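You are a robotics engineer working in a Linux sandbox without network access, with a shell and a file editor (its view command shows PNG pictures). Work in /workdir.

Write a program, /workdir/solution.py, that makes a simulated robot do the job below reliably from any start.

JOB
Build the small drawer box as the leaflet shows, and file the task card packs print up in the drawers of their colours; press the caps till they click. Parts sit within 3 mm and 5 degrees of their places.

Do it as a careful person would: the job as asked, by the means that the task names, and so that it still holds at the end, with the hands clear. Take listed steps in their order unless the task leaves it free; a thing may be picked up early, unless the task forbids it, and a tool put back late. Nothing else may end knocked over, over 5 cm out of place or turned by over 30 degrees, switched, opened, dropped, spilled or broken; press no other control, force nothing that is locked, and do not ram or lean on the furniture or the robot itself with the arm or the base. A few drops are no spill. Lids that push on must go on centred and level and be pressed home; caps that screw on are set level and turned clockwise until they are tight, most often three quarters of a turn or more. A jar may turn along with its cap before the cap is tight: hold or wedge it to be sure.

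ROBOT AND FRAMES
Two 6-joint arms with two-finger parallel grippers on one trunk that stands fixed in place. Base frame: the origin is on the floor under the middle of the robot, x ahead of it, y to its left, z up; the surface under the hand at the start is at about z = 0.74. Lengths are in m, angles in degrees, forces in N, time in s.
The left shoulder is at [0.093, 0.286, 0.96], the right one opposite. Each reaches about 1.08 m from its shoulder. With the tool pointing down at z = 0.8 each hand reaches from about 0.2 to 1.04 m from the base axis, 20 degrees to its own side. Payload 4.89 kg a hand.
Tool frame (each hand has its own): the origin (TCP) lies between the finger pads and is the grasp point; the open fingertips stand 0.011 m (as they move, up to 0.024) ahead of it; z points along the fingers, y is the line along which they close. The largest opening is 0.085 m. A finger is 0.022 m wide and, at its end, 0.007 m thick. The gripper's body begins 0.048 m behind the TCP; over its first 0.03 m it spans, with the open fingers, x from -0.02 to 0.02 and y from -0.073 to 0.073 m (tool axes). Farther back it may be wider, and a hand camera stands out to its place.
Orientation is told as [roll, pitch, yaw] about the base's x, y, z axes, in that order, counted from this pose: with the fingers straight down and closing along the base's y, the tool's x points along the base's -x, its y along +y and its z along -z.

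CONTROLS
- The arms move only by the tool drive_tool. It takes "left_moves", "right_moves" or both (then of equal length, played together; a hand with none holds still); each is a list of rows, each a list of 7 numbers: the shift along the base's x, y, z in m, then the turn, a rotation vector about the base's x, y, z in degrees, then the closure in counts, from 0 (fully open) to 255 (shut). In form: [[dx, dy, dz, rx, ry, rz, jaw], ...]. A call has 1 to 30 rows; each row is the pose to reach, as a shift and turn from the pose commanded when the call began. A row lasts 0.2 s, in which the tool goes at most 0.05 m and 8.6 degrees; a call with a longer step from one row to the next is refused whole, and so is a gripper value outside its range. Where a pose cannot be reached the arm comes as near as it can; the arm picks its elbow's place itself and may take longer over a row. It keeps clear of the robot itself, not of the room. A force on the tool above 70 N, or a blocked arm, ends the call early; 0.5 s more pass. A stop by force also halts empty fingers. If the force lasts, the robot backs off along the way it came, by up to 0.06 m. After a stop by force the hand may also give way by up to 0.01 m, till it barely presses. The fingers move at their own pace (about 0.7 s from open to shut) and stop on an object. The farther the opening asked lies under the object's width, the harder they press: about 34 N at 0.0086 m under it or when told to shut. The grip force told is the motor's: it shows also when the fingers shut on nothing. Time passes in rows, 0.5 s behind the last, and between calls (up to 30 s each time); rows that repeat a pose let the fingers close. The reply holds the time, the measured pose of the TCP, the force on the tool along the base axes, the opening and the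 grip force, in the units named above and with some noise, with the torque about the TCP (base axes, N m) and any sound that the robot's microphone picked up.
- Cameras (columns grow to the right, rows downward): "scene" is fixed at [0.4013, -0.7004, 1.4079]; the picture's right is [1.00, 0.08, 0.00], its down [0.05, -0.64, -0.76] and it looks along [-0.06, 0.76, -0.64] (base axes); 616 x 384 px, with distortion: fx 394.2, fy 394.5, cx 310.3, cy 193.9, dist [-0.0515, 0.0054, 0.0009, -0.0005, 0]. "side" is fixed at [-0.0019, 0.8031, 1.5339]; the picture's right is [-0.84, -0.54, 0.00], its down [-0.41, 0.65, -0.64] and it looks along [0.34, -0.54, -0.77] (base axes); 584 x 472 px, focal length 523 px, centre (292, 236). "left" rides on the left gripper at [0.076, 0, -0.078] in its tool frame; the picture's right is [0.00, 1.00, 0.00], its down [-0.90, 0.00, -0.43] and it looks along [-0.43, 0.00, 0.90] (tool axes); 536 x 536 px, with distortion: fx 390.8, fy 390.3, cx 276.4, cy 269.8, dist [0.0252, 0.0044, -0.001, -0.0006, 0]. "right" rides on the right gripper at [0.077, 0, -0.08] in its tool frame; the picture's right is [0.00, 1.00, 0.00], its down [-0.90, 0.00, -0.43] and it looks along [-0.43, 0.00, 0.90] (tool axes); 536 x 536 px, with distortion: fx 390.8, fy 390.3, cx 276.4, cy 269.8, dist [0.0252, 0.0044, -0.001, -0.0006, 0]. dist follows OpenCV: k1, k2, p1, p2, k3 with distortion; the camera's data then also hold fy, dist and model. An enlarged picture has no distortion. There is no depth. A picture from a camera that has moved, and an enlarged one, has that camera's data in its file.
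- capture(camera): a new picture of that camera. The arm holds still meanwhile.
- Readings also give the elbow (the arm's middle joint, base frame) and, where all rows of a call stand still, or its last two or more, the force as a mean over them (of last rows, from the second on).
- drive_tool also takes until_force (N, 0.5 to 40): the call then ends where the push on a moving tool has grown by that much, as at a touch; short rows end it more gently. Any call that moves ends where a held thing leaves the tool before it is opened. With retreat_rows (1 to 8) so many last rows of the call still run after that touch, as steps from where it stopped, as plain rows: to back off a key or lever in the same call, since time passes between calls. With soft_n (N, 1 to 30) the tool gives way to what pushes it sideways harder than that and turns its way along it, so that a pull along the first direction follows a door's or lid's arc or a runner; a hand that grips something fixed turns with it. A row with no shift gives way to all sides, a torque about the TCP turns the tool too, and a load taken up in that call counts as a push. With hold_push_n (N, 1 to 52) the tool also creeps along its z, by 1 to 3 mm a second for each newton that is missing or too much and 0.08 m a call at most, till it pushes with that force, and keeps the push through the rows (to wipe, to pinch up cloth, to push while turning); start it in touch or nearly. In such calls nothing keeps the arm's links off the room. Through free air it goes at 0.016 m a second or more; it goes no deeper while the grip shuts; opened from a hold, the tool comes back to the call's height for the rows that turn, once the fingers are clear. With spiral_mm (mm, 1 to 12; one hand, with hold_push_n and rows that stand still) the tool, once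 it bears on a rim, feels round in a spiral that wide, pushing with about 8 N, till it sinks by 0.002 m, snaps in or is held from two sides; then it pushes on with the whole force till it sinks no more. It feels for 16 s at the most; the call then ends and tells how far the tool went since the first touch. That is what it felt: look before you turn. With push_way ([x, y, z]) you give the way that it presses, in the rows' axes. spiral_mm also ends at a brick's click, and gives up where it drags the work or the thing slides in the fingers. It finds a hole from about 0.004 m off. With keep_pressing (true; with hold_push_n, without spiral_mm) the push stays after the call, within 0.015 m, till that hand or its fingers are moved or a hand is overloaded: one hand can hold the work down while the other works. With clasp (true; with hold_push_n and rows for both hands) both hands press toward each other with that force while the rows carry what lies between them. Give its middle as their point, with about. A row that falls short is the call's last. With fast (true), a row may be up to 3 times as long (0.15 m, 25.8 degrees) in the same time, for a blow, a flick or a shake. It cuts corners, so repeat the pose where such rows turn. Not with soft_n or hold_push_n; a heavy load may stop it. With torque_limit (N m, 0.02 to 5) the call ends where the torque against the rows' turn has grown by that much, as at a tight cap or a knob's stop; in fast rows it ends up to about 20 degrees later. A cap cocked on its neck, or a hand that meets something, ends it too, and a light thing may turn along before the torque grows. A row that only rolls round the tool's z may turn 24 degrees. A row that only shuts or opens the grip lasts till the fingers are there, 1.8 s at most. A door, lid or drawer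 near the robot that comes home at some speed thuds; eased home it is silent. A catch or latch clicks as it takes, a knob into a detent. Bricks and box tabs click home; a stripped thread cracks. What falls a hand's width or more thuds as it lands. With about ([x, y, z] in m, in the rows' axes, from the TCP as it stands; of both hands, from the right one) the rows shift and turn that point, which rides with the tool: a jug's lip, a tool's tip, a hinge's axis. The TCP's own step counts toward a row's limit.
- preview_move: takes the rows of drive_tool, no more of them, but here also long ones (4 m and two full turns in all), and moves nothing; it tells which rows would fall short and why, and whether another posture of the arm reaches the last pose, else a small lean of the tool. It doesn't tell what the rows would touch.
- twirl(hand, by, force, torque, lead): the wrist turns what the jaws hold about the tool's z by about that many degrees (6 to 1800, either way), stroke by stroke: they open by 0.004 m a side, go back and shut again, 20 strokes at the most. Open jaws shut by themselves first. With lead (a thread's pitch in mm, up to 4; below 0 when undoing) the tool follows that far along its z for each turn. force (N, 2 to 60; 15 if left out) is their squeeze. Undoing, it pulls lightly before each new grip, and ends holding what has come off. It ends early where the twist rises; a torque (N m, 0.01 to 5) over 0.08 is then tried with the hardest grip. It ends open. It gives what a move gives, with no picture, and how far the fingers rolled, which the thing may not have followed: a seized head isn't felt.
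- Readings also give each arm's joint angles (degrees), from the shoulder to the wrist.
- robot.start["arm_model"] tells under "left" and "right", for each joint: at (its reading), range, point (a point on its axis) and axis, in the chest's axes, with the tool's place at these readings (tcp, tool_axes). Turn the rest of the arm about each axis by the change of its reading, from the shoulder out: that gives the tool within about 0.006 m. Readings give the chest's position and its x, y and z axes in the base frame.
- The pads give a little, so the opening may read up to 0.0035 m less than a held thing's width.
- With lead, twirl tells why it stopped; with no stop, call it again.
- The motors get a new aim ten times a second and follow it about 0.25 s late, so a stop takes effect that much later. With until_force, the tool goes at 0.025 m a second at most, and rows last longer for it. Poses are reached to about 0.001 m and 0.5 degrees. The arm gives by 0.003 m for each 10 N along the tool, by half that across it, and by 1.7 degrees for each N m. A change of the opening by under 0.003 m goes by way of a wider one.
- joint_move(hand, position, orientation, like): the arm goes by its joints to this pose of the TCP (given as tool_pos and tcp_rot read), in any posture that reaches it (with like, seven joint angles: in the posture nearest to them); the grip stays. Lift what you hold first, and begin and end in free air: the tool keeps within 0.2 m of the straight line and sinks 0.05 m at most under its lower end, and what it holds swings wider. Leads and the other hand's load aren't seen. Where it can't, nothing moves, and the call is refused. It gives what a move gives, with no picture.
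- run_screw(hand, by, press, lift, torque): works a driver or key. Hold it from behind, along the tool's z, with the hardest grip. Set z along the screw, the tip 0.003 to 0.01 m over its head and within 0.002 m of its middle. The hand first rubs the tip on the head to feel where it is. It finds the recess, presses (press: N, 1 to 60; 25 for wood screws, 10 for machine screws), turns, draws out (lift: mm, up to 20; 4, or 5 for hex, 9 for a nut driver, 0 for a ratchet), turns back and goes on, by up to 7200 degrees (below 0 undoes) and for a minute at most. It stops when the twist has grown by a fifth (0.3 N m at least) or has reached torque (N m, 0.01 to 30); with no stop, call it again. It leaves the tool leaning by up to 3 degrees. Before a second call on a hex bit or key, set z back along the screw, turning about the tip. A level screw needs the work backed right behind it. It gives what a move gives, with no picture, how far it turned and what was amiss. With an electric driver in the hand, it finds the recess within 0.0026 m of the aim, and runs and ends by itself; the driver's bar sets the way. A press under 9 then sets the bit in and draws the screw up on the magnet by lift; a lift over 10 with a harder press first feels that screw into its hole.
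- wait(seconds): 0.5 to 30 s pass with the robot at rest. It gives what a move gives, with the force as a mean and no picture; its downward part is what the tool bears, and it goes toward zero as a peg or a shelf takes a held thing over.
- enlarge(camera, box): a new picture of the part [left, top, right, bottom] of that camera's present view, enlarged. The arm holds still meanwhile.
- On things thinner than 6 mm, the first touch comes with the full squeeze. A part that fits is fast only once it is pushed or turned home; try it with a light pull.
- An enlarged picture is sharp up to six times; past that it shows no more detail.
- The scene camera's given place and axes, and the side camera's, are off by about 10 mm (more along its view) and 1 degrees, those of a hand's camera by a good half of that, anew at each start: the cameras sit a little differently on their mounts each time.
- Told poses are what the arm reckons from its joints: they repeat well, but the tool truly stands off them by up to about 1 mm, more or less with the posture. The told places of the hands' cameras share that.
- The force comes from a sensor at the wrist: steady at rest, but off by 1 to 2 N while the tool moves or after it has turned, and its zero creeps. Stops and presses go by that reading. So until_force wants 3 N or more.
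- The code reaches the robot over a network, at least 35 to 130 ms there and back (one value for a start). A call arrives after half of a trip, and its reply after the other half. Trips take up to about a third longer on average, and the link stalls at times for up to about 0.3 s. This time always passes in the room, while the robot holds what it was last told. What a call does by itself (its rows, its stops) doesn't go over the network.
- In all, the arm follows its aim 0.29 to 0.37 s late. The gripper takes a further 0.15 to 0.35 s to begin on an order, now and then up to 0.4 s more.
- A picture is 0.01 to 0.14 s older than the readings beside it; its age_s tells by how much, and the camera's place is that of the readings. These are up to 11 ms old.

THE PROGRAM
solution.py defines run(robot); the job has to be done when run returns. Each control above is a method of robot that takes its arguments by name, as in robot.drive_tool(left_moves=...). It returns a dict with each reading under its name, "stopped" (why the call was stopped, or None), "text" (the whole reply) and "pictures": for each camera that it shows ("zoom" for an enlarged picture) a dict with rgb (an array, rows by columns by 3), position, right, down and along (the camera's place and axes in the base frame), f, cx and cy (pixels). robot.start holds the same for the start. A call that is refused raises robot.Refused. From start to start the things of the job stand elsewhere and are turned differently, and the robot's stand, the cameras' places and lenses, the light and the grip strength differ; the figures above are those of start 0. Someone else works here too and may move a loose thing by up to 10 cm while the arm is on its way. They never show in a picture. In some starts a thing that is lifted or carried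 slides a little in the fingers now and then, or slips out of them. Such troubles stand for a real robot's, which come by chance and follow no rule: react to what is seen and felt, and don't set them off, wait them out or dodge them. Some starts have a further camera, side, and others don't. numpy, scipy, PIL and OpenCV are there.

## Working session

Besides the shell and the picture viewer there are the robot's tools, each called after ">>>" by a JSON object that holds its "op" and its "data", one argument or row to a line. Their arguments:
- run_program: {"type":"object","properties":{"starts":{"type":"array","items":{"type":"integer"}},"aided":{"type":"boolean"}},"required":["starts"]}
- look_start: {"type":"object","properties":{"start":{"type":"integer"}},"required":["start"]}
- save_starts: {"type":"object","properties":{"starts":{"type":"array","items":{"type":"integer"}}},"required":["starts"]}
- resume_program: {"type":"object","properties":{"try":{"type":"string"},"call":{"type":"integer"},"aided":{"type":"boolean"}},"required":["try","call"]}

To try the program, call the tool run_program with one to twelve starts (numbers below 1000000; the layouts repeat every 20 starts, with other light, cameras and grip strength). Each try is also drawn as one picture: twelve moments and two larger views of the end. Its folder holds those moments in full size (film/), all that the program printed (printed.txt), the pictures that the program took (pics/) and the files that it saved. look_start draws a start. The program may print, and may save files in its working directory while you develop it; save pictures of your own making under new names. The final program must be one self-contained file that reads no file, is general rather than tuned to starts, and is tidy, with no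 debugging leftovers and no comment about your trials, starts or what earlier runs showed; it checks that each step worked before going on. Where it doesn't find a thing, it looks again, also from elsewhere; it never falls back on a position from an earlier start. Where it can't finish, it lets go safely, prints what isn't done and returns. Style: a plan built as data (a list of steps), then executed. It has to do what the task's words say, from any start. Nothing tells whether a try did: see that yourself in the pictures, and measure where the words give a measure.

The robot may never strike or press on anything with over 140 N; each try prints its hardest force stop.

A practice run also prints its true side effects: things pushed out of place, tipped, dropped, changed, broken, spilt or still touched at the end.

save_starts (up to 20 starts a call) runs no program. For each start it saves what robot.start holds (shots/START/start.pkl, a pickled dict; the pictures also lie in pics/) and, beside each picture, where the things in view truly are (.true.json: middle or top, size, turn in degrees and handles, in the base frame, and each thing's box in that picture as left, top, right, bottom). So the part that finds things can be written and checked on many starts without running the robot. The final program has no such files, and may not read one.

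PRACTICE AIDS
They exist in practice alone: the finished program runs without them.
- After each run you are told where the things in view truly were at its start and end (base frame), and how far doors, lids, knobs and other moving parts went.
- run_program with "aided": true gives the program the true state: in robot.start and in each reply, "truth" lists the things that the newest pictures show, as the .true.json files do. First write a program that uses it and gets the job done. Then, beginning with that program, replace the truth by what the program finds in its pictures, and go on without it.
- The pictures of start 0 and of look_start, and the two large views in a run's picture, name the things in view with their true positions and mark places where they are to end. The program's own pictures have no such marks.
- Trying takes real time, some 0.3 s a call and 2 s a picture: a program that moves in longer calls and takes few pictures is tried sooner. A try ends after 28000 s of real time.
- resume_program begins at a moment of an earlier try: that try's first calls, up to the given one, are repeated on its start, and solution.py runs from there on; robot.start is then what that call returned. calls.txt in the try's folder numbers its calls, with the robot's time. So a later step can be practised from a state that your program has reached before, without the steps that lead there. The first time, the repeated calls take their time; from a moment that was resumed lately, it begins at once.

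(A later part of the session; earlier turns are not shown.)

```bash
cd /workdir && sed -n 620,660p src/f_job.py; cat src/e_bench.py
```

```text
        plan.append(Step(f"start the {colour} drawer on its runners", start_drawer, on_shelf, (drawer, shelf, ajar)))
        plan += [Step(f"file {colour} pack {k}", file_pack, filed, (pack, drawer)) for k, pack in packs]
        plan += [Step(f"centre {colour} pack {k}", centre_pack, centred, (pack, drawer), patience=5) for k, pack in packs]
        plan.append(Step(f"shut the {colour} drawer", shut_drawer, is_shut, (drawer, shelf)))
    plan.append(Step("set the top plate on the pins", fit_plate, in_frame, (bench.plate, PLATE_SEAT)))
    for k, (cap, seat) in enumerate(zip(bench.caps, CAP_SEATS), 1):
        plan += [Step(f"set cap {k} on its pin", set_cap, in_frame, (cap, seat)),
                 Step(f"press cap {k} till it clicks", press_cap, clicked, (cap,), patience=3)]
    return plan + [Step("take the hands away", clear_hands, hands_clear)]


def run(robot):
    """Always does the first step of the plan that is not done, so a mishap leads back to the step that mends it."""
    def open_steps():
        return [step for step in plan if not step.done(bench, *step.arguments)]

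    def attempt(step):
        try:
            step.action(bench, *step.arguments)
        except (Setback, robot.Refused) as setback:
            print(f"While trying to {step.text}: {setback}.")
        return step.done(bench, *step.arguments)

    bench = Bench(robot)
    plan, failures = make_plan(bench), Counter()
    for _ in range(ROUNDS):
        step = next((step for step in open_steps() if failures[step] < step.patience), None)
        if not step or failures[step] == TRIES:
            break
        failures[step] = 0 if attempt(step) else failures[step] + 1
    for step in (plan[0], plan[-1]):
        if step in open_steps():
            attempt(step)
    undone = "; ".join(dict.fromkeys(step.text for step in open_steps()))
    print(f"Not done: {undone}." if undone else "The box is built and the packs are filed.")


# ---------------------------------------------------------------- the bench

# Where each camera stands to see the whole table: x, y to its own side, z, yaw and lean.
SURVEY = ((370, 410, 1210, 0, 25), (620, 420, 1220, 0, 25), (500, 300, 1180, -60, 10), (640, 190, 1230, 0, 28),
          (400, 160, 1200, 0, 25), (360, 170, 1200, 0, -8), (400, 50, 1200, 0, -5))
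HOVER, SAFE = 65.0, 1040.0


@dataclass(eq=False)
class Thing:
    """A part or a fixture; its offset counts from what carries it, else from the base.

    bound holds the carrier and the seat that it was last brought to, fast whether it has clicked there,
    and misses how often in a row it could not be picked up.
    """
    kind: Kind
    colour: str = None
    offset: np.ndarray = None
    carrier: object = None
    lost: bool = True
    bound: tuple = None
    fast: bool = False
    misses: int = 0

    @property
    def name(self):
        return f"{self.colour} {self.kind.name}" if self.colour else self.kind.name

    @property
    def pose(self):
        return self.carrier.pose @ self.offset if self.carrier else self.offset

    def put(self, pose, carrier=None):
        self.offset, self.carrier, self.lost = inverse(carrier.pose) @ pose if carrier else pose, carrier, False

    def bed(self):
        if self.kind not in (SIDE, BACK):
            self.put(bedded(self.kind, self.pose), self.carrier)

    def rides_on(self, other):
        return self is other or self.carrier is other or isinstance(self.carrier, Thing) and self.carrier.rides_on(other)

    def hull(self, margin=0.0):
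        return apply(self.pose, corners(self.kind.bounds + [[-margin], [margin]]))

    def holds(self, other):
        """Whether the other thing reaches into this one."""
        points = apply(inverse(self.pose) @ other.pose, skin(other.kind.bounds, 8))
        return ((points > self.kind.bounds[0] + 2) & (points < self.kind.bounds[1] - 2)).all(axis=1).any()

    def distances(self, points):
        solids = self.kind.bounds[None] if self.kind in (DRAWER, CAP, RACK) else self.kind.shape.solids
        return clearances(solids, apply(inverse(self.pose), points))


def lies_at(thing, pose, slack=2.6, swing=4.5):
    error = inverse(pose) @ thing.pose
    twist = 0 if thing.kind is CAP else wrap(yaw_of(error), thing.kind.period)
    return (np.linalg.norm(apply(error, thing.kind.middle) - thing.kind.middle) < slack
            and np.hypot(tilt_of(error), twist) < swing)


def fixture(name, solid, pose):
    return Thing(Kind(name, Shape([solid], []), []), offset=pose, lost=False)


def find_leaflet(spots, views):
    """The leaflet on its stand: the widest steep plane that these spots lie in."""
    spots = spots[(np.abs(spots[:, 2] - TABLE - 180) < 145) & (np.abs(spots[:, 1] - 80) < 450)]
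    sparse = spots[np.unique(np.round(spots / 20), axis=0, return_index=True)[1]]
    best = []
    for a, b, c in np.random.default_rng(0).choice(sparse, (3000, 3)) if len(sparse) else []:
        normal = unit(np.cross(b - a, c - a))
        near = sparse[np.abs((sparse - a) @ normal) < 4]
        if 0.3 < abs(normal[2]) < 0.7 and len(near) > len(best):
            best = near
    if len(best) < 10:
        raise Setback("the leaflet is not to be seen")
    normal = np.linalg.svd(best - best.mean(axis=0), full_matrices=False)[2][2]
    normal *= np.sign(normal[2])
    across = unit(np.cross([0, 0, 1], normal))
    pose = shift(*best.mean(axis=0))
    pose[:3, :3] = np.c_[across, np.cross(normal, across), normal]
    pose = pose @ shift(y=(TABLE - pose[2, 3]) / pose[2, 1])
    # The navy plan view in the bottom row tells where the sheet lies within its plane.
    offsets = np.arange(-180, 181, 4)
    points = np.array([apply(pose @ shift(x), LEAFLET_PLAN_VIEW) for x in offsets])
    navy = sum(sample(np.float32(tinted(view, "navy") * view.open_area), view.project(points)) for view in views)
    return Thing(LEAFLET, offset=pose @ shift(offsets[navy.mean(axis=1).argmax()]), lost=False)


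def find_boards(views, middle):
    """The wooden boards that lie on the table round this point."""
    wood = np.uint8(chart(views, "wood", None, TABLE + BOARD) > 0.5)
    wood = cv2.morphologyEx(wood, cv2.MORPH_OPEN, np.ones((5, 5), np.uint8))
    count, labels = cv2.connectedComponents(cv2.dilate(wood, np.ones((5, 5), np.uint8)))
    boards = []
    for label in range(1, count):
        cells = np.argwhere((labels == label) & (wood > 0))[:, ::-1] * CELL + CHART_CORNER
        centre, size, yaw = cv2.minAreaRect(np.float32(cells))
        if len(cells) > 1500 and max(size) < 500 and np.linalg.norm(centre - middle) < 500:
            boards.append(fixture("board", box(size[0] / 2 + 1, size[1] / 2 + 1, (0, BOARD - 1)), level(*centre, TABLE, yaw)))
    return boards


class Bench:
    """The two hands, and what is known of the things on the table."""

    def __init__(self, robot):
        self.hands = [Hand(robot, "left"), Hand(robot, "right")]
        self.frame, self.plate, self.back = Thing(FRAME), Thing(PLATE), Thing(BACK)
        self.sides, self.caps = [Thing(SIDE) for _ in SIDES], [Thing(CAP) for _ in PINS]
        self.drawers = {colour: Thing(DRAWER, colour) for colour in COLOURS}
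        self.packs = {colour: [Thing(PACK, colour) for _ in SIDES] for colour in COLOURS}
        self.parts = [self.plate, self.frame, self.back, *self.sides, *self.drawers.values(),
                      *itertools.chain(*self.packs.values()), *self.caps]
        self.boards, self.racks, self.leaflet, self.site, self.area = [], [], None, None, None
        self.tried = Counter()

    # -- room

    def around(self, *ignored):
        """Everything whose place is known, without these and what they carry."""
        return [thing for thing in (*self.parts, *self.boards, *self.racks, self.leaflet)
                if thing and thing.offset is not None and not any(thing.rides_on(other) for other in ignored if other)]

    def riders(self, carrier):
        return [thing for thing in self.parts if thing.carrier is carrier]

    def known(self):
        return [thing for thing in self.around(*self.boards, *self.racks) if not thing.lost]

    def screens(self, thing):
        """What may hide this thing from a camera."""
        return [(other.kind.shape, other.pose) for other in self.known() if other is not thing]

    def gaps(self, points, *ignored):
        """How near these points come to each thing, where that is under 50 mm."""
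        gaps = [50.0]
        for thing in self.around(*ignored):
            hull = thing.hull(50)
            near = points[((points > hull.min(axis=0)) & (points < hull.max(axis=0))).all(axis=1)]
            if len(near):
                gaps.append(thing.distances(near).min())
        return np.array(gaps)

    def path(self, hand, start, goal):
        """Poses that go up, over everything in the way and down to the goal; a load stays as low as it can."""
        def clearance(a, b):
            poses = between(raised(a, -a[2, 3]), raised(b, -b[2, 3]), 25, 9)
            points = np.vstack([part for pose in poses for part in (hand.body(pose, gap)[::2], apply(pose, load))])
            lowest = max(floor, TABLE + 25 - points[:, 2].min())
            return next((z for z in np.arange(lowest, 1200, 15) if self.gaps(points + [0, 0, z], hand).min() > margin), 1200)

        ends = start[2, 3], goal[2, 3]
        gap, margin, floor = (hand.gap, 22, min(ends)) if hand.load else (FULL_GAP, 30, max(ends))
        load = apply(hand.load.offset, skin(hand.load.kind.bounds, 12)) if hand.load else np.zeros((1, 3))
        way = [start, *hand.swing(start, raised(goal, ends[0] - ends[1]))]
        heights = np.array([ends[0], *map(clearance, way, way[1:]), ends[1]])
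        heights = np.minimum(np.maximum.accumulate(heights), np.maximum.accumulate(heights[::-1])[::-1])
        poses = [start]
        for pose, z in zip([*way[1:], goal], heights[1:]):
            if abs(z - poses[-1][2, 3]) > 0.1:
                corner = raised(poses[-1], z - poses[-1][2, 3])
                poses += [poses[-1], *between(poses[-1], corner, 45, 8), corner]
            poses.append(raised(pose, z - pose[2, 3]))
        return [*poses[1:], goal]

    def route(self, hand, goal):
        """Takes the hand to the goal, if need be by way of open air on its own side; gives whether it can."""
        poses = self.path(hand, hand.pose, goal)
        if not hand.follows(poses):
            via = tool_pose(450, 220 * hand.side, SAFE)
            poses = self.path(hand, hand.pose, via) + self.path(hand, via, goal)
            if not hand.follows(poses):
                return False
        hand.drive(poses)
        return True

    def make_way(self, hand):
        for other in sorted(self.hands, key=lambda other: other.pose[2, 3]):
            if other is not hand and distance(other.pose, other.rest) > 30:
                self.route(other, other.rest)

    def travel(self, hand, goal):
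        self.make_way(hand)
        if not self.route(hand, goal):
            raise Setback(f"the {hand.name} hand finds no way")

    def hover(self, hand, tool):
        """The tool drawn back upward till its fingers have room to open fully."""
        poses = [backed(tool, way) for way in np.arange(HOVER, 200, 15)]
        return next((pose for pose in poses if all(self.gaps(hand.body(pose, gap)).min() > 8 for gap in (8, 45, FULL_GAP))), poses[0])

    def rise(self, hand):
        hand.move(self.hover(hand, hand.pose), step=25, rest=0)
        hand.grip(FULL_GAP)

    # -- looking

    def peer(self, hand, pose):
        """Takes the open hand to a place to look from, if it can go there."""
        if self.gaps(hand.body(pose, FULL_GAP)).min() < 35:
            return False
        self.make_way(hand)
        hand.set_gap(FULL_GAP)
        return self.route(hand, pose)

    def look_at(self, thing, count=2, margin=15.0, hand=None):
        """Pictures of the thing and this much round it, from directions that differ."""
        middle, screens = apply(thing.pose, thing.kind.middle), self.screens(thing)
        marks = apply(thing.pose, skin(thing.kind.bounds, 30))
        options = []
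        for arm, yaw, lean, far in itertools.product([hand] if hand else self.hands, range(0, 360, 30), (0, 12, 26, 40), (0, 70)):
            pose = tool_pose(*middle, yaw, lean) @ shift(*-arm.mount[:3, 3])
            back = (pose @ arm.mount)[:3, :3] @ [0, 0.12, -1]
            pose = shift(*back * (max(1.7 * (thing.kind.radius + margin) + 70, (SAFE - pose[2, 3]) / back[2]) + far)) @ pose
            if arm.reaches(pose) and abs(arm.wrist(pose)) < 125:
                eye = (pose @ arm.mount)[:3, 3]
                hidden = np.mean(np.any([shape.hides(place, eye, marks) for shape, place in screens] or [[0]], axis=0))
                cost = 10 * hidden + far / 90 + np.linalg.norm(middle[:2] - arm.base) / 150
                options.append((cost, arm, pose, unit(eye - middle)))
        views, ways = [], []
        while options and len(views) < count:
            options.sort(key=lambda o: o[0] + angle(o[1].pose, o[2]) / 90 + sum(
                12 * max(0, 0.6 - np.linalg.norm(o[3] - way)) + 3 * (o[1] is not view.hand) for way, view in zip(ways, views)))
            _, arm, pose, way = options.pop(0)
            if self.peer(arm, pose):
                views.append(arm.look(thing.hull(margin)))
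                ways.append(way)
        return views

    def confirm(self, thing, views, method=settle):
        """Whether the views show the thing about where it is thought to be; if so, its place is put right."""
        found = method(thing.kind, thing.pose, views, self.screens(thing))
        good = convincing(thing, found, views, self.screens(thing))
        if good:
            thing.put(found.pose, thing.carrier)
        return good

    def taken(self, kind, pose):
        """Whether a known thing is where a part in this pose would be."""
        points = apply(pose, [kind.middle, [0, 0, 5]])
        return any(other.distances(points).min() < 3 or np.linalg.norm(points[0] - apply(other.pose, other.kind.middle)) < 14
                   for other in self.known() if other.kind is kind or other.kind is not DRAWER)

    def spot(self, things, views):
        """Looks for lost things of one sort in these views, and once more at each doubtful place."""
        def remoteness(pose):
            return min(min([distance(pose, other.pose) for other in self.parts if not other.lost], default=0), 300) / 1500

        kind, colour = things[0].kind, things[0].colour
        candidates = [(likeness - remoteness(pose), pose) for likeness, pose in search(kind, colour, views)]
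        candidates = sorted((entry for entry in candidates if entry[0] > 0.3 and not self.taken(kind, entry[1])), key=lambda entry: -entry[0])
        fits = [(likeness, identify(kind, pose, views, self.screens(None))) for likeness, pose in candidates[:2 * len(things) + 1]]
        for likeness, found in sorted(fits, key=lambda entry: -entry[0] - entry[1].support):
            thing = next((thing for thing in things if thing.lost), None)
            if thing and likeness + found.support > 0.9 and not self.taken(kind, found.pose):
                candidate = Thing(kind, colour, found.pose)
                if likeness < (0.72 if kind is CAP else 0.55) or found.support < 0.7 or tilt_of(found.pose) > 45:
                    nearer = self.look_at(candidate)
                    found = identify(kind, found.pose, nearer, self.screens(None))
                    if not convincing(candidate, found, nearer, self.screens(None)):
                        continue
                thing.put(found.pose)
        return not any(thing.lost for thing in things)

    def overview(self, hand):
        """Pictures of this hand's half of the table, each time from slightly other places."""
        aside = 25 * wrap(self.tried[hand], 3)
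        self.tried[hand] += 1
        poses = [tool_pose(x + aside, y * hand.side + 40 + aside, z, yaw * hand.side, lean) for x, y, z, yaw, lean in SURVEY]
        return [hand.look() for pose in poses if self.peer(hand, pose @ shift(*-CAMERA_MOUNT[:3, 3]))]

    def trace(self, thing, views):
        """Looks in these views for a thing that may have come to lie in any way."""
        kind, screens = thing.kind, self.screens(thing)
        alike = [apply(other.pose, corners(solid)) for other in self.known() for solid in other.kind.shape.solids
                 if not other.rides_on(thing) and (other.colour == thing.colour or other is self.leaflet)]
        fits = []
        for pose in locate(kind, thing.colour, views, screens, alike, thing.pose):
            found = refine(kind, pose, views, screens)
            if not self.taken(kind, found.pose) and convincing(thing, found, views, screens):
                fits.append(found)
                if found.support > 0.8:
                    break
        if fits:
            thing.put(max(fits, key=lambda found: found.count * (found.support - 0.5)).pose)
        return bool(fits)

    def find_again(self, thing):
        """Finds a thing that is not where it was: in its seat, round that place or anywhere on the table."""
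        place = Thing(thing.kind, offset=level(*thing.pose[:2, 3], TABLE))
        if thing.bound:
            seated = Thing(thing.kind, thing.colour, thing.bound[1], thing.bound[0])
            if distance(seated.pose, raised(place.pose, seated.pose[2, 3] - TABLE)) < 60:
                for carrier in dict.fromkeys((self.frame, seated.carrier)):
                    if self.confirm(carrier, self.look_at(carrier), sweep):
                        carrier.bed()
                found = close_look(thing.kind, seated.pose, self.look_at(seated, 3), self.screens(thing))
                if found.support > 0.75:
                    thing.put(found.pose, seated.carrier)
                    return
        thing.put(thing.pose)
        thing.lost = True
        views = self.look_at(place, 4, max(30, 170 - thing.kind.radius))
        if self.riders(thing) and self.confirm(thing, views, sweep) or thing is not self.frame and self.trace(thing, views):
            return
        if not self.spot([thing], views) and not self.spot([thing], [view for hand in self.hands for view in self.overview(hand)]):
            raise Setback(f"the {thing.name} is not to be seen")

    # -- handling

    def ways(self, thing, start, goals, holds):
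        """Each hand, grip and goal by which the thing can go on from this pose; those with the most room come first."""
        def crowding(hand, pose, grip, *gaps):
            tool = pose @ grip.pose
            leaving = np.vstack([hand.body(backed(tool, way), gaps[0])[way % 3::3] for way in (12, 25, 41)])
            points = np.vstack([leaving, *(hand.body(tool, gap) for gap in gaps)])
            if points[:, 2].min() < TABLE - 0.5 or thing.kind is SIDE and thing.distances(leaving).min() < 0.5:
                return np.inf
            room = self.gaps(points, thing)
            return np.inf if room.min() < 0.5 else np.sum((12 - room).clip(0) ** 2) / 10 + max(0, tilt_of(tool @ DOWN) - 35) / 5

        def suits(hand, tool):
            return tilt_of(tool @ DOWN) < 68 and hand.reaches(tool) and hand.reaches(raised(tool, HOVER))

        options = []
        for grip, hand in itertools.product(holds, self.hands):
            tool = start @ grip.pose
            if suits(hand, tool) and any(tilt_of(goal @ grip.pose @ DOWN) < 68 for goal in goals):
                cost = grip.cost + 2 * self.tried[thing, grip] ** 2 + crowding(hand, start, grip, grip.opening, grip.width)
                cost += abs(hand.wrist(tool)) / 120 + np.linalg.norm(tool[:2, 3] - hand.base) / 100
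                options += [[cost + abs(hand.wrist(goal @ grip.pose)) / 60, False, hand, grip, goal]
                            for goal in goals if cost < np.inf and suits(hand, goal @ grip.pose)]
        offered = Counter()
        while options:
            options.sort(key=lambda option: option[0])
            cost, complete, hand, grip, goal = options.pop(0)
            if not complete and offered[hand, grip] < 3:
                options.append([cost + crowding(hand, goal, grip, min(grip.width + 8, FULL_GAP)), True, hand, grip, goal])
            elif cost < np.inf and offered[hand, grip] < 3:
                offered[hand, grip] += 1
                yield hand, grip, goal

    def manages(self, hand, first, second):
        """Whether the arm can go to the first pose, with a little to spare, and on to the second."""
        self.make_way(hand)
        return hand.follows([*hand.swing(hand.pose, first)[::-3][::-1], raised(first, -6), *hand.swing(first, second)[::-3][::-1]])

    def choose(self, thing, goals, holds):
        """The best hand, grip and goal that the arm can manage, if there are such."""
        return next(((hand, grip, goal) for hand, grip, goal in itertools.islice(self.ways(thing, thing.pose, goals, holds), 40)
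                     if self.manages(hand, thing.pose @ grip.pose, goal @ grip.pose)), None)

    def come_to(self, thing, goal, touches):
        """Brings an open hand over the best of these touches; gives both."""
        choice = self.choose(thing, [goal], touches)
        if not choice:
            raise Setback(f"the {thing.name} is out of reach")
        hand, touch, _ = choice
        hand.set_gap(FULL_GAP)
        self.travel(hand, self.hover(hand, thing.pose @ touch.pose))
        return hand, touch

    def approach(self, thing, hand, grip):
        """Brings the open fingers round the thing; gives whether it is still there between them."""
        hand.set_gap(FULL_GAP)
        self.travel(hand, self.hover(hand, thing.pose @ grip.pose))
        thought = thing.pose
        if not self.confirm(thing, [hand.look(thing.hull(12))], close_look):
            return False
        if not lies_at(thing, thought, 15, 15):
            raise Setback(f"the {thing.name} lies otherwise than it seemed")
        thing.bed()
        tool = thing.pose @ grip.pose
        hand.grip(grip.opening)
        hand.move(backed(tool, min(thing.hull()[:, 2].max() + 35 - tool[2, 3], HOVER)), rest=0)
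        hand.move(tool, step=10, until_force=8)
        if distance(hand.pose, tool) < 2.5 and self.stays(thing, hand.look()):
            return True
        self.rise(hand)
        return False

    def stays(self, thing, view, slack=3.5):
        found = fit(thing.kind.shape, thing.pose, [view], (2, 2, 1, 1, 1, 2), self.screens(thing))
        return found.evidence > -20 and distance(found.pose, thing.pose) < slack

    def take(self, thing, goals, holds):
        """Grips the thing so that it can go to one of the goals; gives the hand and that goal, if there are such."""
        thing.bed()
        choice = self.choose(thing, goals, holds)
        if not choice:
            return None
        hand, grip, goal = choice
        self.tried[thing, grip] += 1
        if not self.approach(thing, hand, grip):
            self.lose(thing, "is not where it was seen")
        hand.grip(0)
        if abs(hand.gap - grip.width + 1) > 3.5:
            hand.grip(grip.opening)
            self.rise(hand)
            self.lose(thing, "is not between the fingers")
        seen = apply(inverse(hand.pose), (thing.pose @ grip.pose)[:3, 3])
        thing.put(hand.pose @ shift(seen[0]) @ inverse(grip.pose), hand)
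        hand.load, hand.source = thing, hand.pose
        return hand, goal

    def lose(self, thing, why):
        thing.lost = True
        raise Setback(f"the {thing.name} {why}")

    def check_load(self, hand, *views):
        """Measures how the held thing sits in the fingers, also where it has slid down or aside between them."""
        def measure(slide):
            return fit(thing.kind.shape, thing.pose @ pads @ slide @ inverse(pads), views, (2, 0.4, 2, 0.7, 3, 0.7),
                       self.screens(thing), axes=pads @ inverse(slide))

        def likeliest(slides):
            return max(map(measure, slides), key=lambda found: min(found.support, found.count / 30)
                       - distance(found.pose @ pads, thing.pose @ pads) / 400 - angle(found.pose, thing.pose) / 150)

        thing = hand.load
        pads = inverse(thing.offset) @ shift(z=15)
        sags = [shift(*hand.pose[2, :3] * [-way, 0, -way]) for way in range(0, 19, 3)]
        found = likeliest(sags)
        if found.support < 0.8:
            found = likeliest(sag @ shift(x) @ turn(y=tip) for sag in sags[::2] for x in range(-12, 13, 6) for tip in range(-20, 21, 10))
        if found.support < 0.6:
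            raise Setback(f"the {thing.name} does not sit in the fingers as it should")
        thing.put(found.pose, hand)

    def release(self, hand, carrier=None, wider=14.0):
        thing, hand.load = hand.load, None
        thing.put(thing.pose, carrier)
        hand.grip(min(hand.gap + wider, FULL_GAP))
```

```bash
cd /workdir && cat src/a_core.py src/c_parts.py
```

```text
"""Builds the card drawer box and files the task card packs in it.

Lengths are in mm and angles in degrees; poses are 4 x 4 matrices in the base frame.
"""
import itertools
from collections import Counter
from dataclasses import dataclass, field
from functools import cached_property, lru_cache

import cv2
import numpy as np
from scipy.optimize import least_squares
from scipy.spatial.transform import Rotation

# ---------------------------------------------------------------- poses


def shift(x=0.0, y=0.0, z=0.0):
    pose = np.eye(4)
    pose[:3, 3] = x, y, z
    return pose


def turn(x=0.0, y=0.0, z=0.0):
    pose = np.eye(4)
    pose[:3, :3] = cv2.Rodrigues(np.radians([x, y, z]))[0]
    return pose


def inverse(pose):
    return np.linalg.inv(pose)


def apply(pose, points):
    return np.asarray(points, float) @ pose[:3, :3].T + pose[:3, 3]


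def unit(vectors):
    return vectors / np.maximum(np.linalg.norm(vectors, axis=-1, keepdims=True), 1e-9)


def wrap(angle, period=360.0):
    return (angle + period / 2) % period - period / 2


def rotation_of(pose):
    return Rotation.from_matrix(pose[:3, :3]).as_rotvec(degrees=True)


def yaw_of(pose):
    return np.degrees(np.arctan2(pose[1, 0] - pose[0, 1], pose[0, 0] + pose[1, 1]))


def tilt_of(pose):
    return np.degrees(np.arccos(np.clip(pose[2, 2], -1, 1)))


def level(x, y, z, yaw=0.0):
    return shift(x, y, z) @ turn(z=yaw)


def raised(pose, height):
    return shift(z=height) @ pose


def backed(tool, way):
    """The tool drawn back upward, within the plane of its pads."""
    return tool @ shift(*way * unit(tool[2, :3] * [1, 0, 1]))


def distance(a, b):
    return np.linalg.norm(a[:3, 3] - b[:3, 3])


def angle(a, b):
    return np.linalg.norm(rotation_of(a @ inverse(b)))


def between(a, b, step, swing):
    """Poses on the straight way from a to b, at most step and swing apart."""
    move, spin = b[:3, 3] - a[:3, 3], rotation_of(inverse(a) @ b)
    count = int(max(np.linalg.norm(move) / step, np.linalg.norm(spin) / swing)) + 1
    return [shift(*move * k / count) @ a @ turn(*spin * k / count) for k in range(1, count + 1)]


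def through(stations, step, swing):
    """Poses on straight ways from station to station, with a pause at each."""
    return [pose for a, b in zip(stations, stations[1:]) for pose in (*between(a, b, step, swing), b)]


# ---------------------------------------------------------------- hands

DOWN = turn(y=180)
FULL_GAP = 85.3
CAMERA_LEAN = 25.5
CAMERA_MOUNT = shift(77, 0, -80) @ turn(y=-CAMERA_LEAN) @ turn(z=90)


class Setback(Exception):
    """A step did not work out; it may be tried again."""


def tool_pose(x, y, z, yaw=0.0, lean=0.0):
    """The tool pointing down; a positive lean takes the wrist away from the camera's side."""
    return shift(x, y, z) @ turn(z=yaw) @ turn(y=lean) @ DOWN


def fingertip(gap):
    """How far the fingertips stand ahead of the tool's origin at this opening."""
    return np.sqrt(57.5 ** 2 - (gap / 2 - 5.7) ** 2) - 33.1


def skin(solid, spacing):
    """Points all over a solid's faces."""
    spans = [np.linspace(a, b, int(np.ceil((b - a) / spacing)) + 1) for a, b in solid.T]
    points = np.array(list(itertools.product(*spans)))
    return points[((points == solid[0]) | (points == solid[1])).any(axis=1)]


@lru_cache(maxsize=None)
def gripper_points(gap):
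    """Points on the fingers, the gripper's body and the camera, in the tool's frame."""
    y, z = gap / 2, fingertip(gap)
    finger = np.vstack([skin(box(11, (y, y + 7.5), (z, z - 38)), 6), skin(box(8, (y, y + 15), (z - 20, z - 45)), 9),
                        skin(box(14, (y, y + 30), (z - 45, z - 62)), 12), skin(box(20, (0, 64 + gap / 9), (z - 64, -90)), 14)])
    body = [box(45, 45, (-85, -200)), box((-52, 0), 20, (-65, -105)), box((60, 105), 22, (-70, -115))]
    return np.vstack([finger, finger * [1, -1, 1], *(skin(solid, 18) for solid in body)])


class Hand:
    """One arm with its gripper and camera."""

    def __init__(self, robot, name):
        self.robot, self.name = robot, name
        self.side = 1 if name == "left" else -1
        self.base = np.array([60.0, 420.0 * self.side])
        self.rest = tool_pose(290, 850 * self.side, 1080, 40 * self.side)
        self.mount = CAMERA_MOUNT
        self.white = np.ones(3)
        self.lens = robot.start["pictures"][name]
        self.jaw, self.load, self.source, self.clicks = 0, None, None, 0
        self.read(robot.start)

    def read(self, reply):
        self.pose = shift(*np.multiply(reply[self.name + "_tool_pos"], 1000))
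        spin = Rotation.from_euler("xyz", reply[self.name + "_tcp_rot"], degrees=True)
        self.pose[:3, :3] = spin.as_matrix() @ DOWN[:3, :3]
        self.gap = reply[self.name + "_finger_gap"] * 1000
        self.force = np.array(reply[self.name + "_wrist_force"])
        self.stopped, self.text = reply["stopped"], reply["text"]
        heard = str(reply.get("heard"))
        self.clicks += heard.count("snap") - heard.count("pop")

    def rows(self, poses):
        rows, spin = [], np.zeros(3)
        for pose in poses:
            short = rotation_of(pose @ inverse(self.pose))
            spin = min(short, short - 360 * unit(short), key=lambda way: np.linalg.norm(way - spin))
            rows.append([*(pose[:3, 3] - self.pose[:3, 3]) / 1000, *spin, self.jaw])
        return {self.name + "_moves": np.round(rows, 6).tolist()}

    def drive(self, poses, **options):
        """Plays one row for each pose, till they are done or the robot stops."""
        poses = list(poses)
        while poses:
            count = next((k for k, pose in enumerate(poses[:30]) if angle(pose, self.pose) > 170), 30)
            lead_in = between(self.pose, poses[0], 49.5, 8.5)[:-1]
            if lead_in:
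                poses = lead_in + poses
                continue
            self.read(self.robot.drive_tool(**self.rows(poses[:count]), **options))
            last, poses = poses[:count][-1], poses[count:]
            if f"{self.name} hand out of reach" in self.text and (distance(last, self.pose) > 8 or angle(last, self.pose) > 3):
                raise Setback(f"the {self.name} hand fell short")
            if self.stopped and "left the tool" in self.stopped:
                raise Setback(f"something slipped out of the {self.name} hand")
            if self.stopped and not options:
                raise Setback(f"the {self.name} hand was {self.stopped}")
            if self.stopped:
                return

    def move(self, pose, step=45.0, rest=2, **options):
        self.drive(between(self.pose, pose, step, 8) + [pose] * rest, **options)

    def set_gap(self, gap):
        """Sets the opening that the next rows ask for."""
        self.jaw = round(float(np.interp(gap, [0, 18.4, 42.3, 65.2, FULL_GAP], [255, 200, 130, 60, 0])))

    def grip(self, gap):
        self.set_gap(gap)
        self.drive([self.pose])

    def joints(self, pose):
        """Points along the wrist and the near end of the forearm."""
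        heading = np.radians(self.heading(pose))
        across, wrist = np.array([-np.sin(heading), np.cos(heading), 0]), apply(pose, [0, 0, -240])
        knuckle = wrist - 100 * unit(np.cross(pose[:3, 2], across))
        return np.array([wrist, knuckle, *(knuckle + across * self.side * out for out in (65, 130))])

    def body(self, pose, gap):
        """Points on the gripper and the wrist with the tool in this pose."""
        housings = self.joints(pose)[:, None] + 65 * unit(skin(box(1, 1, 1), 1))
        return np.vstack([apply(pose, gripper_points(round(gap))), *housings])

    def heading(self, pose):
        """The tool's yaw at which the wrist joint is in the middle of its range."""
        x, y = apply(pose, [0, 0, -240])[:2] - self.base
        return np.degrees(np.arctan2(y, x) + self.side * np.arcsin(min(1.0, 133 / np.hypot(x, y))))

    def wrist(self, pose):
        return wrap(yaw_of(pose @ DOWN) - self.heading(pose))

    def reaches(self, pose):
        wrist = apply(pose, [0, 0, -240])
        return (np.interp(wrist[2], [1010, 1190], [285, 210]) < np.linalg.norm(wrist[:2] - self.base)
                and np.linalg.norm(wrist[:2] - [130, -410 * self.side]) > 240
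                and np.linalg.norm(wrist - [*self.base, 960]) < 855 and abs(self.wrist(pose)) < 168)

    def swing(self, a, b):
        """Poses from a to b that turn the way the wrist allows and keep off the arm's own base.

        A held thing turns about its own middle.
        """
        pivot = shift(*apply(self.load.offset, self.load.kind.middle)) if self.load else np.eye(4)
        yaws = [self.heading(pose) + self.wrist(pose) for pose in (a, b)]
        leans = [rotation_of(turn(z=-yaw) @ pose @ DOWN) for yaw, pose in zip(yaws, (a, b))]
        start, end = (a @ pivot)[:3, 3], (b @ pivot)[:3, 3]
        nearest = min(290, *(np.linalg.norm(apply(pose, [0, 0, -240])[:2] - self.base) for pose in (a, b)))
        count = int(max(distance(a, b) / 42, (abs(yaws[1] - yaws[0]) + np.linalg.norm(leans[1] - leans[0])) / 8.3)) + 1
        poses = [a]
        for share in np.arange(1, count + 1) / count:
            yaw, lean = yaws[0] + share * (yaws[1] - yaws[0]), leans[0] + share * (leans[1] - leans[0])
            pose = level(*start + share * (end - start), yaw) @ turn(*lean) @ DOWN @ inverse(pivot)
            out = apply(pose, [0, 0, -240])[:2] - self.base
            poses += between(poses[-1], shift(*out * max(0, nearest / np.linalg.norm(out) - 1)) @ pose, 49, 8.4)
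        return poses[1:]

    def follows(self, poses):
        """Whether the arm can go through these poses from where it is."""
        try:
            return "fall short" not in self.robot.preview_move(**self.rows(poses[::-(len(poses) // 30 + 1)][::-1]))["text"]
        except self.robot.Refused:
            return True

    def look(self, points=None):
        """A picture from where the hand is, enlarged round these points if there are any."""
        if points is not None:
            local = apply(inverse(self.pose @ self.mount), points)
            pixels = local[:, :2] / np.maximum(local[:, 2:], 1) * self.lens["f"] + [self.lens["cx"], self.lens["cy"]]
            size = len(self.lens["rgb"])
            low, high = pixels.min(axis=0).clip(0, size), pixels.max(axis=0).clip(0, size)
            width = int(max(*(high - low), size / 5))
            if width < 0.85 * size:
                left, top = ((low + high - width) / 2).clip(0, size - width).astype(int).tolist()
                reply = self.robot.enlarge(camera=self.name, box=[left, top, left + width, top + width])
                return View(self, reply["pictures"]["zoom"])
        return View(self, self.robot.capture(camera=self.name)["pictures"][self.name])


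# ---------------------------------------------------------------- parts
# Each part has its origin under its middle; x runs across the box and y to its back.

TABLE, BOARD = 740.0, 6.0
COLOURS = ("green", "yellow", "pink", "blue")
SIDES = (1, -1)
FLIPS = (turn(), turn(x=180), turn(y=180), turn(z=180))


def patch(x, y, z, step=6.0):
    """Points that fill a level rectangle."""
    low, high = box(x, y, 0)
    spans = [np.linspace(a, b, int(np.ceil((b - a) / step)) + 1) for a, b in zip(low[:2], high[:2])]
    return np.array(list(itertools.product(*spans, [z])))


def loop(points, z):
    return [((*a, z), (*b, z)) for a, b in zip(points, points[1:] + points[:1])]


def border(x, y, z):
    return edges(box(x, y, (z, z)))


def short_edges(*solids):
    return [(a, b) for a, b in edges(*solids) if np.linalg.norm(np.subtract(a, b)) < 4]


def dots(lines, spacing=10.0):
    return Shape([], lines, spacing).points


def mirrored(items, axis=0):
    return [*items, *(np.multiply(item, 1 - 2 * np.eye(3)[axis]) for item in items)]


@dataclass(eq=False)
class Kind:
    """A kind of part.

    pattern lists (tint, whether it is there, points); twins are the turns that the pattern can't tell apart,
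    and the part itself is the same again after a yaw by period. blocks lists (tint, solid) as seen from any side,
    handles (solid, axis) that the fingers can span, and rests the turns after which it can lie, the better ones first.
    """
    name: str
    shape: Shape
    pattern: list
    twins: tuple = ()
    period: int = 360
    blocks: list = field(default_factory=list)
    grips: list = field(default_factory=list)
    handles: list = field(default_factory=list)
    rests: tuple = (FLIPS[:1],)

    def __post_init__(self):
        self.bounds = np.array([self.shape.solids[:, 0].min(axis=0), self.shape.solids[:, 1].max(axis=0)])
        self.middle = self.bounds.mean(axis=0)
        self.radius = np.linalg.norm(self.bounds[1] - self.middle)

    @property
    def centre(self):
        """The middle of its bulk, without knobs and handles."""
        return self.blocks[0][1].mean(axis=0)

    def turned(self, pose, spins):
        """The part's poses after each of these turns about its centre."""
        return [pose @ shift(*self.centre) @ spin @ shift(*-self.centre) for spin in spins]

    def resting(self, spin):
        """The pose of the part at rest on the origin after this turn."""
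        points = apply(spin, np.vstack([corners(solid) for solid in self.shape.solids]))
        return shift(*-apply(spin, self.centre)[:2], -points[:, 2].min()) @ spin

    @cached_property
    def all_grips(self):
        """Its usual grips, and those for any other way it may lie."""
        return self.grips + [grip for solid, axis in self.handles for grip in pinches(solid, axis) if all(
            clearances(self.shape.solids, apply(grip.pose, gripper_points(gap))).min() > 1.5 for gap in (grip.width + 4, grip.width + 20))]


FLOOR, POST_TOP, PIN_TOP = 12.0, 141.5, 156.0
PINS = [(58.75 * x, 42.5 * y) for y in SIDES for x in SIDES]
FRONT_POST = [(53.5, -46), (64, -46), (64, -34), (61, -34), (61, -39), (56.5, -39), (56.5, -34), (53.5, -34)]
BACK_POST = [(53.5, 34), (56.5, 34), (56.5, 39), (61, 39), (61, 34), (64, 34), (64, 54), (53.5, 54),
             (53.5, 49.75), (58.5, 49.75), (58.5, 45.25), (53.5, 45.25)]
POSTS = mirrored([box((53.5, 64), span, (FLOOR, POST_TOP)) for span in ((-46, -34), (34, 54))])
BASE = box(70, 60, (0, FLOOR))
FRAME = Kind("frame", Shape(
    [BASE, *POSTS, *(box((x - 2.5, x + 2.5), (y - 2.5, y + 2.5), (POST_TOP, PIN_TOP)) for x, y in PINS)],
    [*edges(BASE), *border(45, (-58.1, -48.9), FLOOR + 0.2), *(line for line in edges(*POSTS) if line[0][2] != line[1][2]),
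     *mirrored(loop(FRONT_POST, POST_TOP) + loop(BACK_POST, POST_TOP)) * 3,
     *(line for x, y in PINS for line in ring(x, y, PIN_TOP, 1.6))]),
    [("navy", True, patch(64, (-42, 54), 10, 12)), ("white", True, patch(40, (-54, -53), 10)),
     ("navy", False, dots(border(77, 67, 7), 15))], (turn(z=180),))

PITCH = 33
RUNNERS = [box((-10.25, -5.25), 43, (PITCH * k - 3, PITCH * k)) for k in (1, 2, 3)]
SIDE_SOLIDS = [box(1.75, 38.3, (0, 129)), box((-5.25, -1.75), 33.25, (0, 129)), *RUNNERS]
SIDE = Kind("side panel", Shape(SIDE_SOLIDS, edges(*SIDE_SOLIDS) + short_edges(*SIDE_SOLIDS[:2]) * 6),
            [*(("navy", True, patch((-2, -2), 31, z)) for z in (125, 112)),
             ("navy", False, np.vstack([patch((-2, -2), (44, 50), 125), patch((-2, -2), (-44, -50), 125)])),
             ("navy", False, np.vstack([patch((x, x), 30, 133) for x in (-11, 7)]))], (turn(z=180),))

BACK_SOLID = box(57.75, 1.75, (0, 129))
BACK = Kind("back panel", Shape([BACK_SOLID], edges(BACK_SOLID) + short_edges(BACK_SOLID) * 12),
            [*(("navy", True, patch(53, 0, z)) for z in (125, 112)),
             ("navy", False, np.vstack(mirrored([patch((63, 69), 0, 125)]))),
             ("navy", False, np.vstack([patch(50, (y, y), 133) for y in (-8, 8)]))], (turn(y=90),), 180)

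RIM = 28.0
WALLS = mirrored([box((49.5, 52.5), 43.75, (0, RIM))]) + mirrored([box(52.5, (40.75, 43.75), (0, RIM))], 1)
KNOB_LINES = [*mirrored([((7, -58, 14), (7, -52.5, 14)), ((3.8, -51, 14), (3.8, -44.5, 14))]),
              *(apply(shift(0, y, 14) @ turn(x=90), line) for y, radius in ((-61.25, 5.6), (-51.75, 6.8))
                for line in ring(0, 0, 0, radius)[:6])]
DRAWER = Kind("drawer", Shape(
    [*WALLS, box(52.5, 43.75, (0, 4.7)), box(1.5, 43.75, (0, 16.25)), box(4.5, (-61.25, -51.75), (9.5, 18.5))],
    [*edges(box(52.5, 43.75, (0, RIM))), *border(49.5, 40.75, RIM), *mirrored([((1.5, -40, 16.25), (1.5, 40, 16.25))]),
     *mirrored(border((1.5, 49.5), 40.75, 4.7)), *KNOB_LINES * 2]),
    [("strong", True, dots(border(46, 37, 22) + border(20, 15, 22))), ("strong", False, dots(border(60, 51, 16)))],
    (*FLIPS[1:], *(turn(z=90) @ flip for flip in FLIPS)))

PACK = Kind("pack", Shape([box(20, 35, (0, 18))], edges(box(20, 35, (0, 18)), *mirrored([box(20, (7, 7), (0, 18))], 1)), 2),
            [("strong", True, patch(16, 4, 18)), *(("pale", True, part) for part in mirrored([patch(16, (12, 31), 18)], 1)),
             ("strong", False, dots(border(27, 14, 18), 6))])

LID = box(70, 56, (0, 5))
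PLATE = Kind("top plate", Shape(
    [LID, box(30, 6, (19, 26)), *mirrored([box((22, 30), 5.5, (5, 19))])],
    [*edges(LID), *border(30, 6, 26), *(line for x, y in PINS for line in ring(x, y, 5, 3.9))]),
    [("navy", True, np.vstack(mirrored([patch(64, (18, 50), 4, 12)], 1))), ("metal", True, patch(25, 2, 26)),
     ("navy", False, dots(border(76, 62, 4), 15))], (turn(x=180),), 180)

CAP_RINGS = [ring(0, 0, z, radius, 32) for z, radius in ((0, 8), (12, 8), (15, 5))]
CAP = Kind("cap", Shape(
    [box(5.6, 5.6, (0, 12)), box(7.4, 3, (0, 12)), box(3, 7.4, (0, 12)), box(3.5, 3.5, (0, 15))],
    ring(0, 0, 0, 3.3, 16) + ring(0, 0, 15, 5, 16), 1.5,
    [*CAP_RINGS[0], *CAP_RINGS[1], *((a, b) for low, high in zip(CAP_RINGS, CAP_RINGS[1:]) for (a, _), (b, _) in zip(low, high))]),
    [("black", True, patch(4, 4, 9, 4)), ("black", False, dots(ring(0, 0, 9, 14, 16)))],
    (turn(), turn(y=180), *(turn(z=yaw) @ turn(y=90) for yaw in range(0, 360, 30))), 30)

FRAME.blocks = [("navy", BASE)]
SIDE.blocks = [("navy", box((-5.25, 1.75), 38, (0, 129)))]
BACK.blocks = [("navy", BACK_SOLID)]
DRAWER.blocks = [("strong", box(52.5, 43.75, (0, RIM)))]
PACK.blocks = [("faint", PACK.bounds), ("strong", box(20, 7, (0, 18)))]
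PLATE.blocks = [("navy", LID)]
CAP.blocks = [("black", box(7, 7, (0, 15)))]
# A pack's title and a drawer's knob tell which way round they lie.
MARKS = {PACK: patch(15, (20, 30), 18, 0.5), DRAWER: patch(9, (-62, -50), 16, 0.5)}

RACK = Kind("rack", Shape([box(9, 27, (0, 27))], []), [])
LEAFLET = Kind("leaflet", Shape([box(213, (0, 345), (-260, 0))], []), [])
LEAFLET_PLAN_VIEW = patch((61, 141), (22, 82), 0)


@dataclass(eq=False)
class Grip:
    """The tool's pose on a part, the part's width there and the opening to come with."""
    pose: np.ndarray
    width: float
    opening: float
    cost: float = 0.0


def grips(spots, yaws, width, opening, leans=(0, -12, 12, -25, 25), cost=0.0):
    """Grips from above whose fingertips end at these spots."""
    return [Grip(tool_pose(x, y, z, yaw, lean) @ shift(z=-fingertip(width) - abs(lean) / 12),
                 width, opening, cost + abs(lean) / 6)
            for x, y, z in spots for yaw in yaws for lean in leans]


def pinches(solid, axis):
    """Grips from all round across this axis of a solid, as deep as they go without reaching past it."""
    size, closing = solid[1] - solid[0], np.eye(3)[axis]
    for way in np.vstack([np.delete(np.eye(3), axis, 0) * side for side in SIDES]):
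        across, facing = np.cross(closing, way), shift(*solid.mean(axis=0))
        facing[:3, :3] = np.c_[across, closing, way]
        length, height = abs(size @ across), abs(size @ way)
        count = max(1, int(length / 22))
        for x, yaw, lean in itertools.product(22 * (np.arange(count) - (count - 1) / 2), ALONG, range(-60, 61, 15)):
            z = max(height / 2 - 20, 1.5 - height / 2) + 11 * abs(np.sin(np.radians(lean)))
            yield Grip(facing @ tool_pose(x, 0, z, yaw, lean) @ shift(z=-fingertip(size[axis])),
                       size[axis], min(size[axis] + 15, FULL_GAP), 12 + abs(x) / 10)


ACROSS, ALONG = (90, -90), (0, 180)
FRAME.grips = grips([(59 * side, y, 112.5) for side in SIDES for y in (-40, 44)], ACROSS, 10.4, 34, (0,))
SIDE.grips = grips([(-1.75, 0, 102.5)], ACROSS, 7, 26, (0, -15, 15))
BACK.grips = grips([(0, 0, 93)], ALONG, 3.5, 24, (0, -15, 15))
FRONT_GRIPS = grips([(x, -42.25, 8) for x in (-23, 23)], ALONG, 3, 22)
DRAWER.grips = (grips([(0, -2, 7)], ACROSS, 3, 22, (0, -12, 12, -22, 22)) + FRONT_GRIPS
                + grips([(x, 42.25, 8) for x in (-23, 23)], ALONG, 3, 22, cost=3))
FOOT_GRIPS = [grip for y, cost in ((-22, 0), (-13, 5)) for opening in (56, 48)
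              for grip in grips([(0, y, 7)], ACROSS, 40, opening, cost=cost + (56 - opening) / 2)]
TOUCHES = [Grip(tool_pose(x, y, 27, -90, lean) @ shift(11 * np.sign(lean), 0, -fingertip(8)), 8, 8, abs(x) / 5 - y / 10)
           for x in (-6, 0, 6) for y in (0, -14, -27) for lean in (0, 25, 45)]
PACK.grips = (grips([(0, 0, 4)], ACROSS, 40, 56) + grips([(0, y, 4) for y in (-22, -11, 0, 11, 22)], ACROSS, 40, 48, cost=4)
              + grips([(0, 0, 4)], ALONG, 70, 84, cost=6))
PLATE.grips = grips([(0, 0, 11)], ALONG, 12, 36)
# For a cap that has tipped over: the tool's angle to its axis, and where the fingertips end past and along that axis.
CAP_SLANTS = ((45, -0.3, 5), (60, 1.8, 8.5), (90, 1.8, 6), (90, 4, 6), (120, 1.8, 4.8), (135, 0, 6.5), (150, 0, 8), (180, 0, 8))
CAP.grips = (grips([(0, 0, 4)], range(0, 360, 30), 16, 32, (0, -15, 15, -28, 28))
             + [Grip(turn(z=yaw) @ tool_pose(-x, 0, z, 0, lean) @ turn(z=roll) @ shift(z=-fingertip(16)), 16, 28, 10 - x)
                for lean, x, z in CAP_SLANTS for yaw in range(0, 360, 30) for roll in ALONG])
PRESSES = [Grip(tool_pose(0, 0, 21, yaw) @ shift(z=-fingertip(0)), 0, 0) for yaw in range(0, 360, 30)]
SHOVES = [Grip(tool_pose(0, 59, z, 90, lean) @ shift(-11, 0, -fingertip(gap)), gap, gap, z / 10 - gap / 20)
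          for z in (60, 75) for lean in (17, 27) for gap in (56, 24)]
PUSHES = [tool_pose(0, -43.75, 14.5, -90, lean) @ shift(-11, 0, -fingertip(36)) for lean in (27, 17)]

FRAME.handles = [(post, 0) for post in POSTS]
SIDE.handles = ([(box((-5.25, 1.75), 38, (z - 15, z + 15)), 0) for z in range(15, 129, PITCH)]
                + [(box((-10.25, 2.9), 38.3, (z - 11, z + 11)), 1) for z in range(15, 129, PITCH)])
BACK.handles = [(BACK_SOLID, 1)]
DRAWER.handles = [(wall, np.argmin(wall[1] - wall[0])) for wall in WALLS] + [(DRAWER.blocks[0][1], 2)]
PACK.handles = [(PACK.bounds, axis) for axis in range(3)]
PLATE.handles = [(LID, 2), (box(30, 6, (7, 26)), 1)]
ON_SIDE = (turn(y=90), turn(y=-90), turn(x=-90), turn(x=90))
SIDE.rests, BACK.rests = (FLIPS[:2], ON_SIDE), (FLIPS[:2], ON_SIDE[:2])
CAP.rests, DRAWER.rests, PACK.rests = ((FLIPS[:1], sides, FLIPS[1:2]) for sides in (
    [turn(y=90) @ turn(z=roll) for roll in range(0, 360, 30)], ON_SIDE[:3], ON_SIDE))
```

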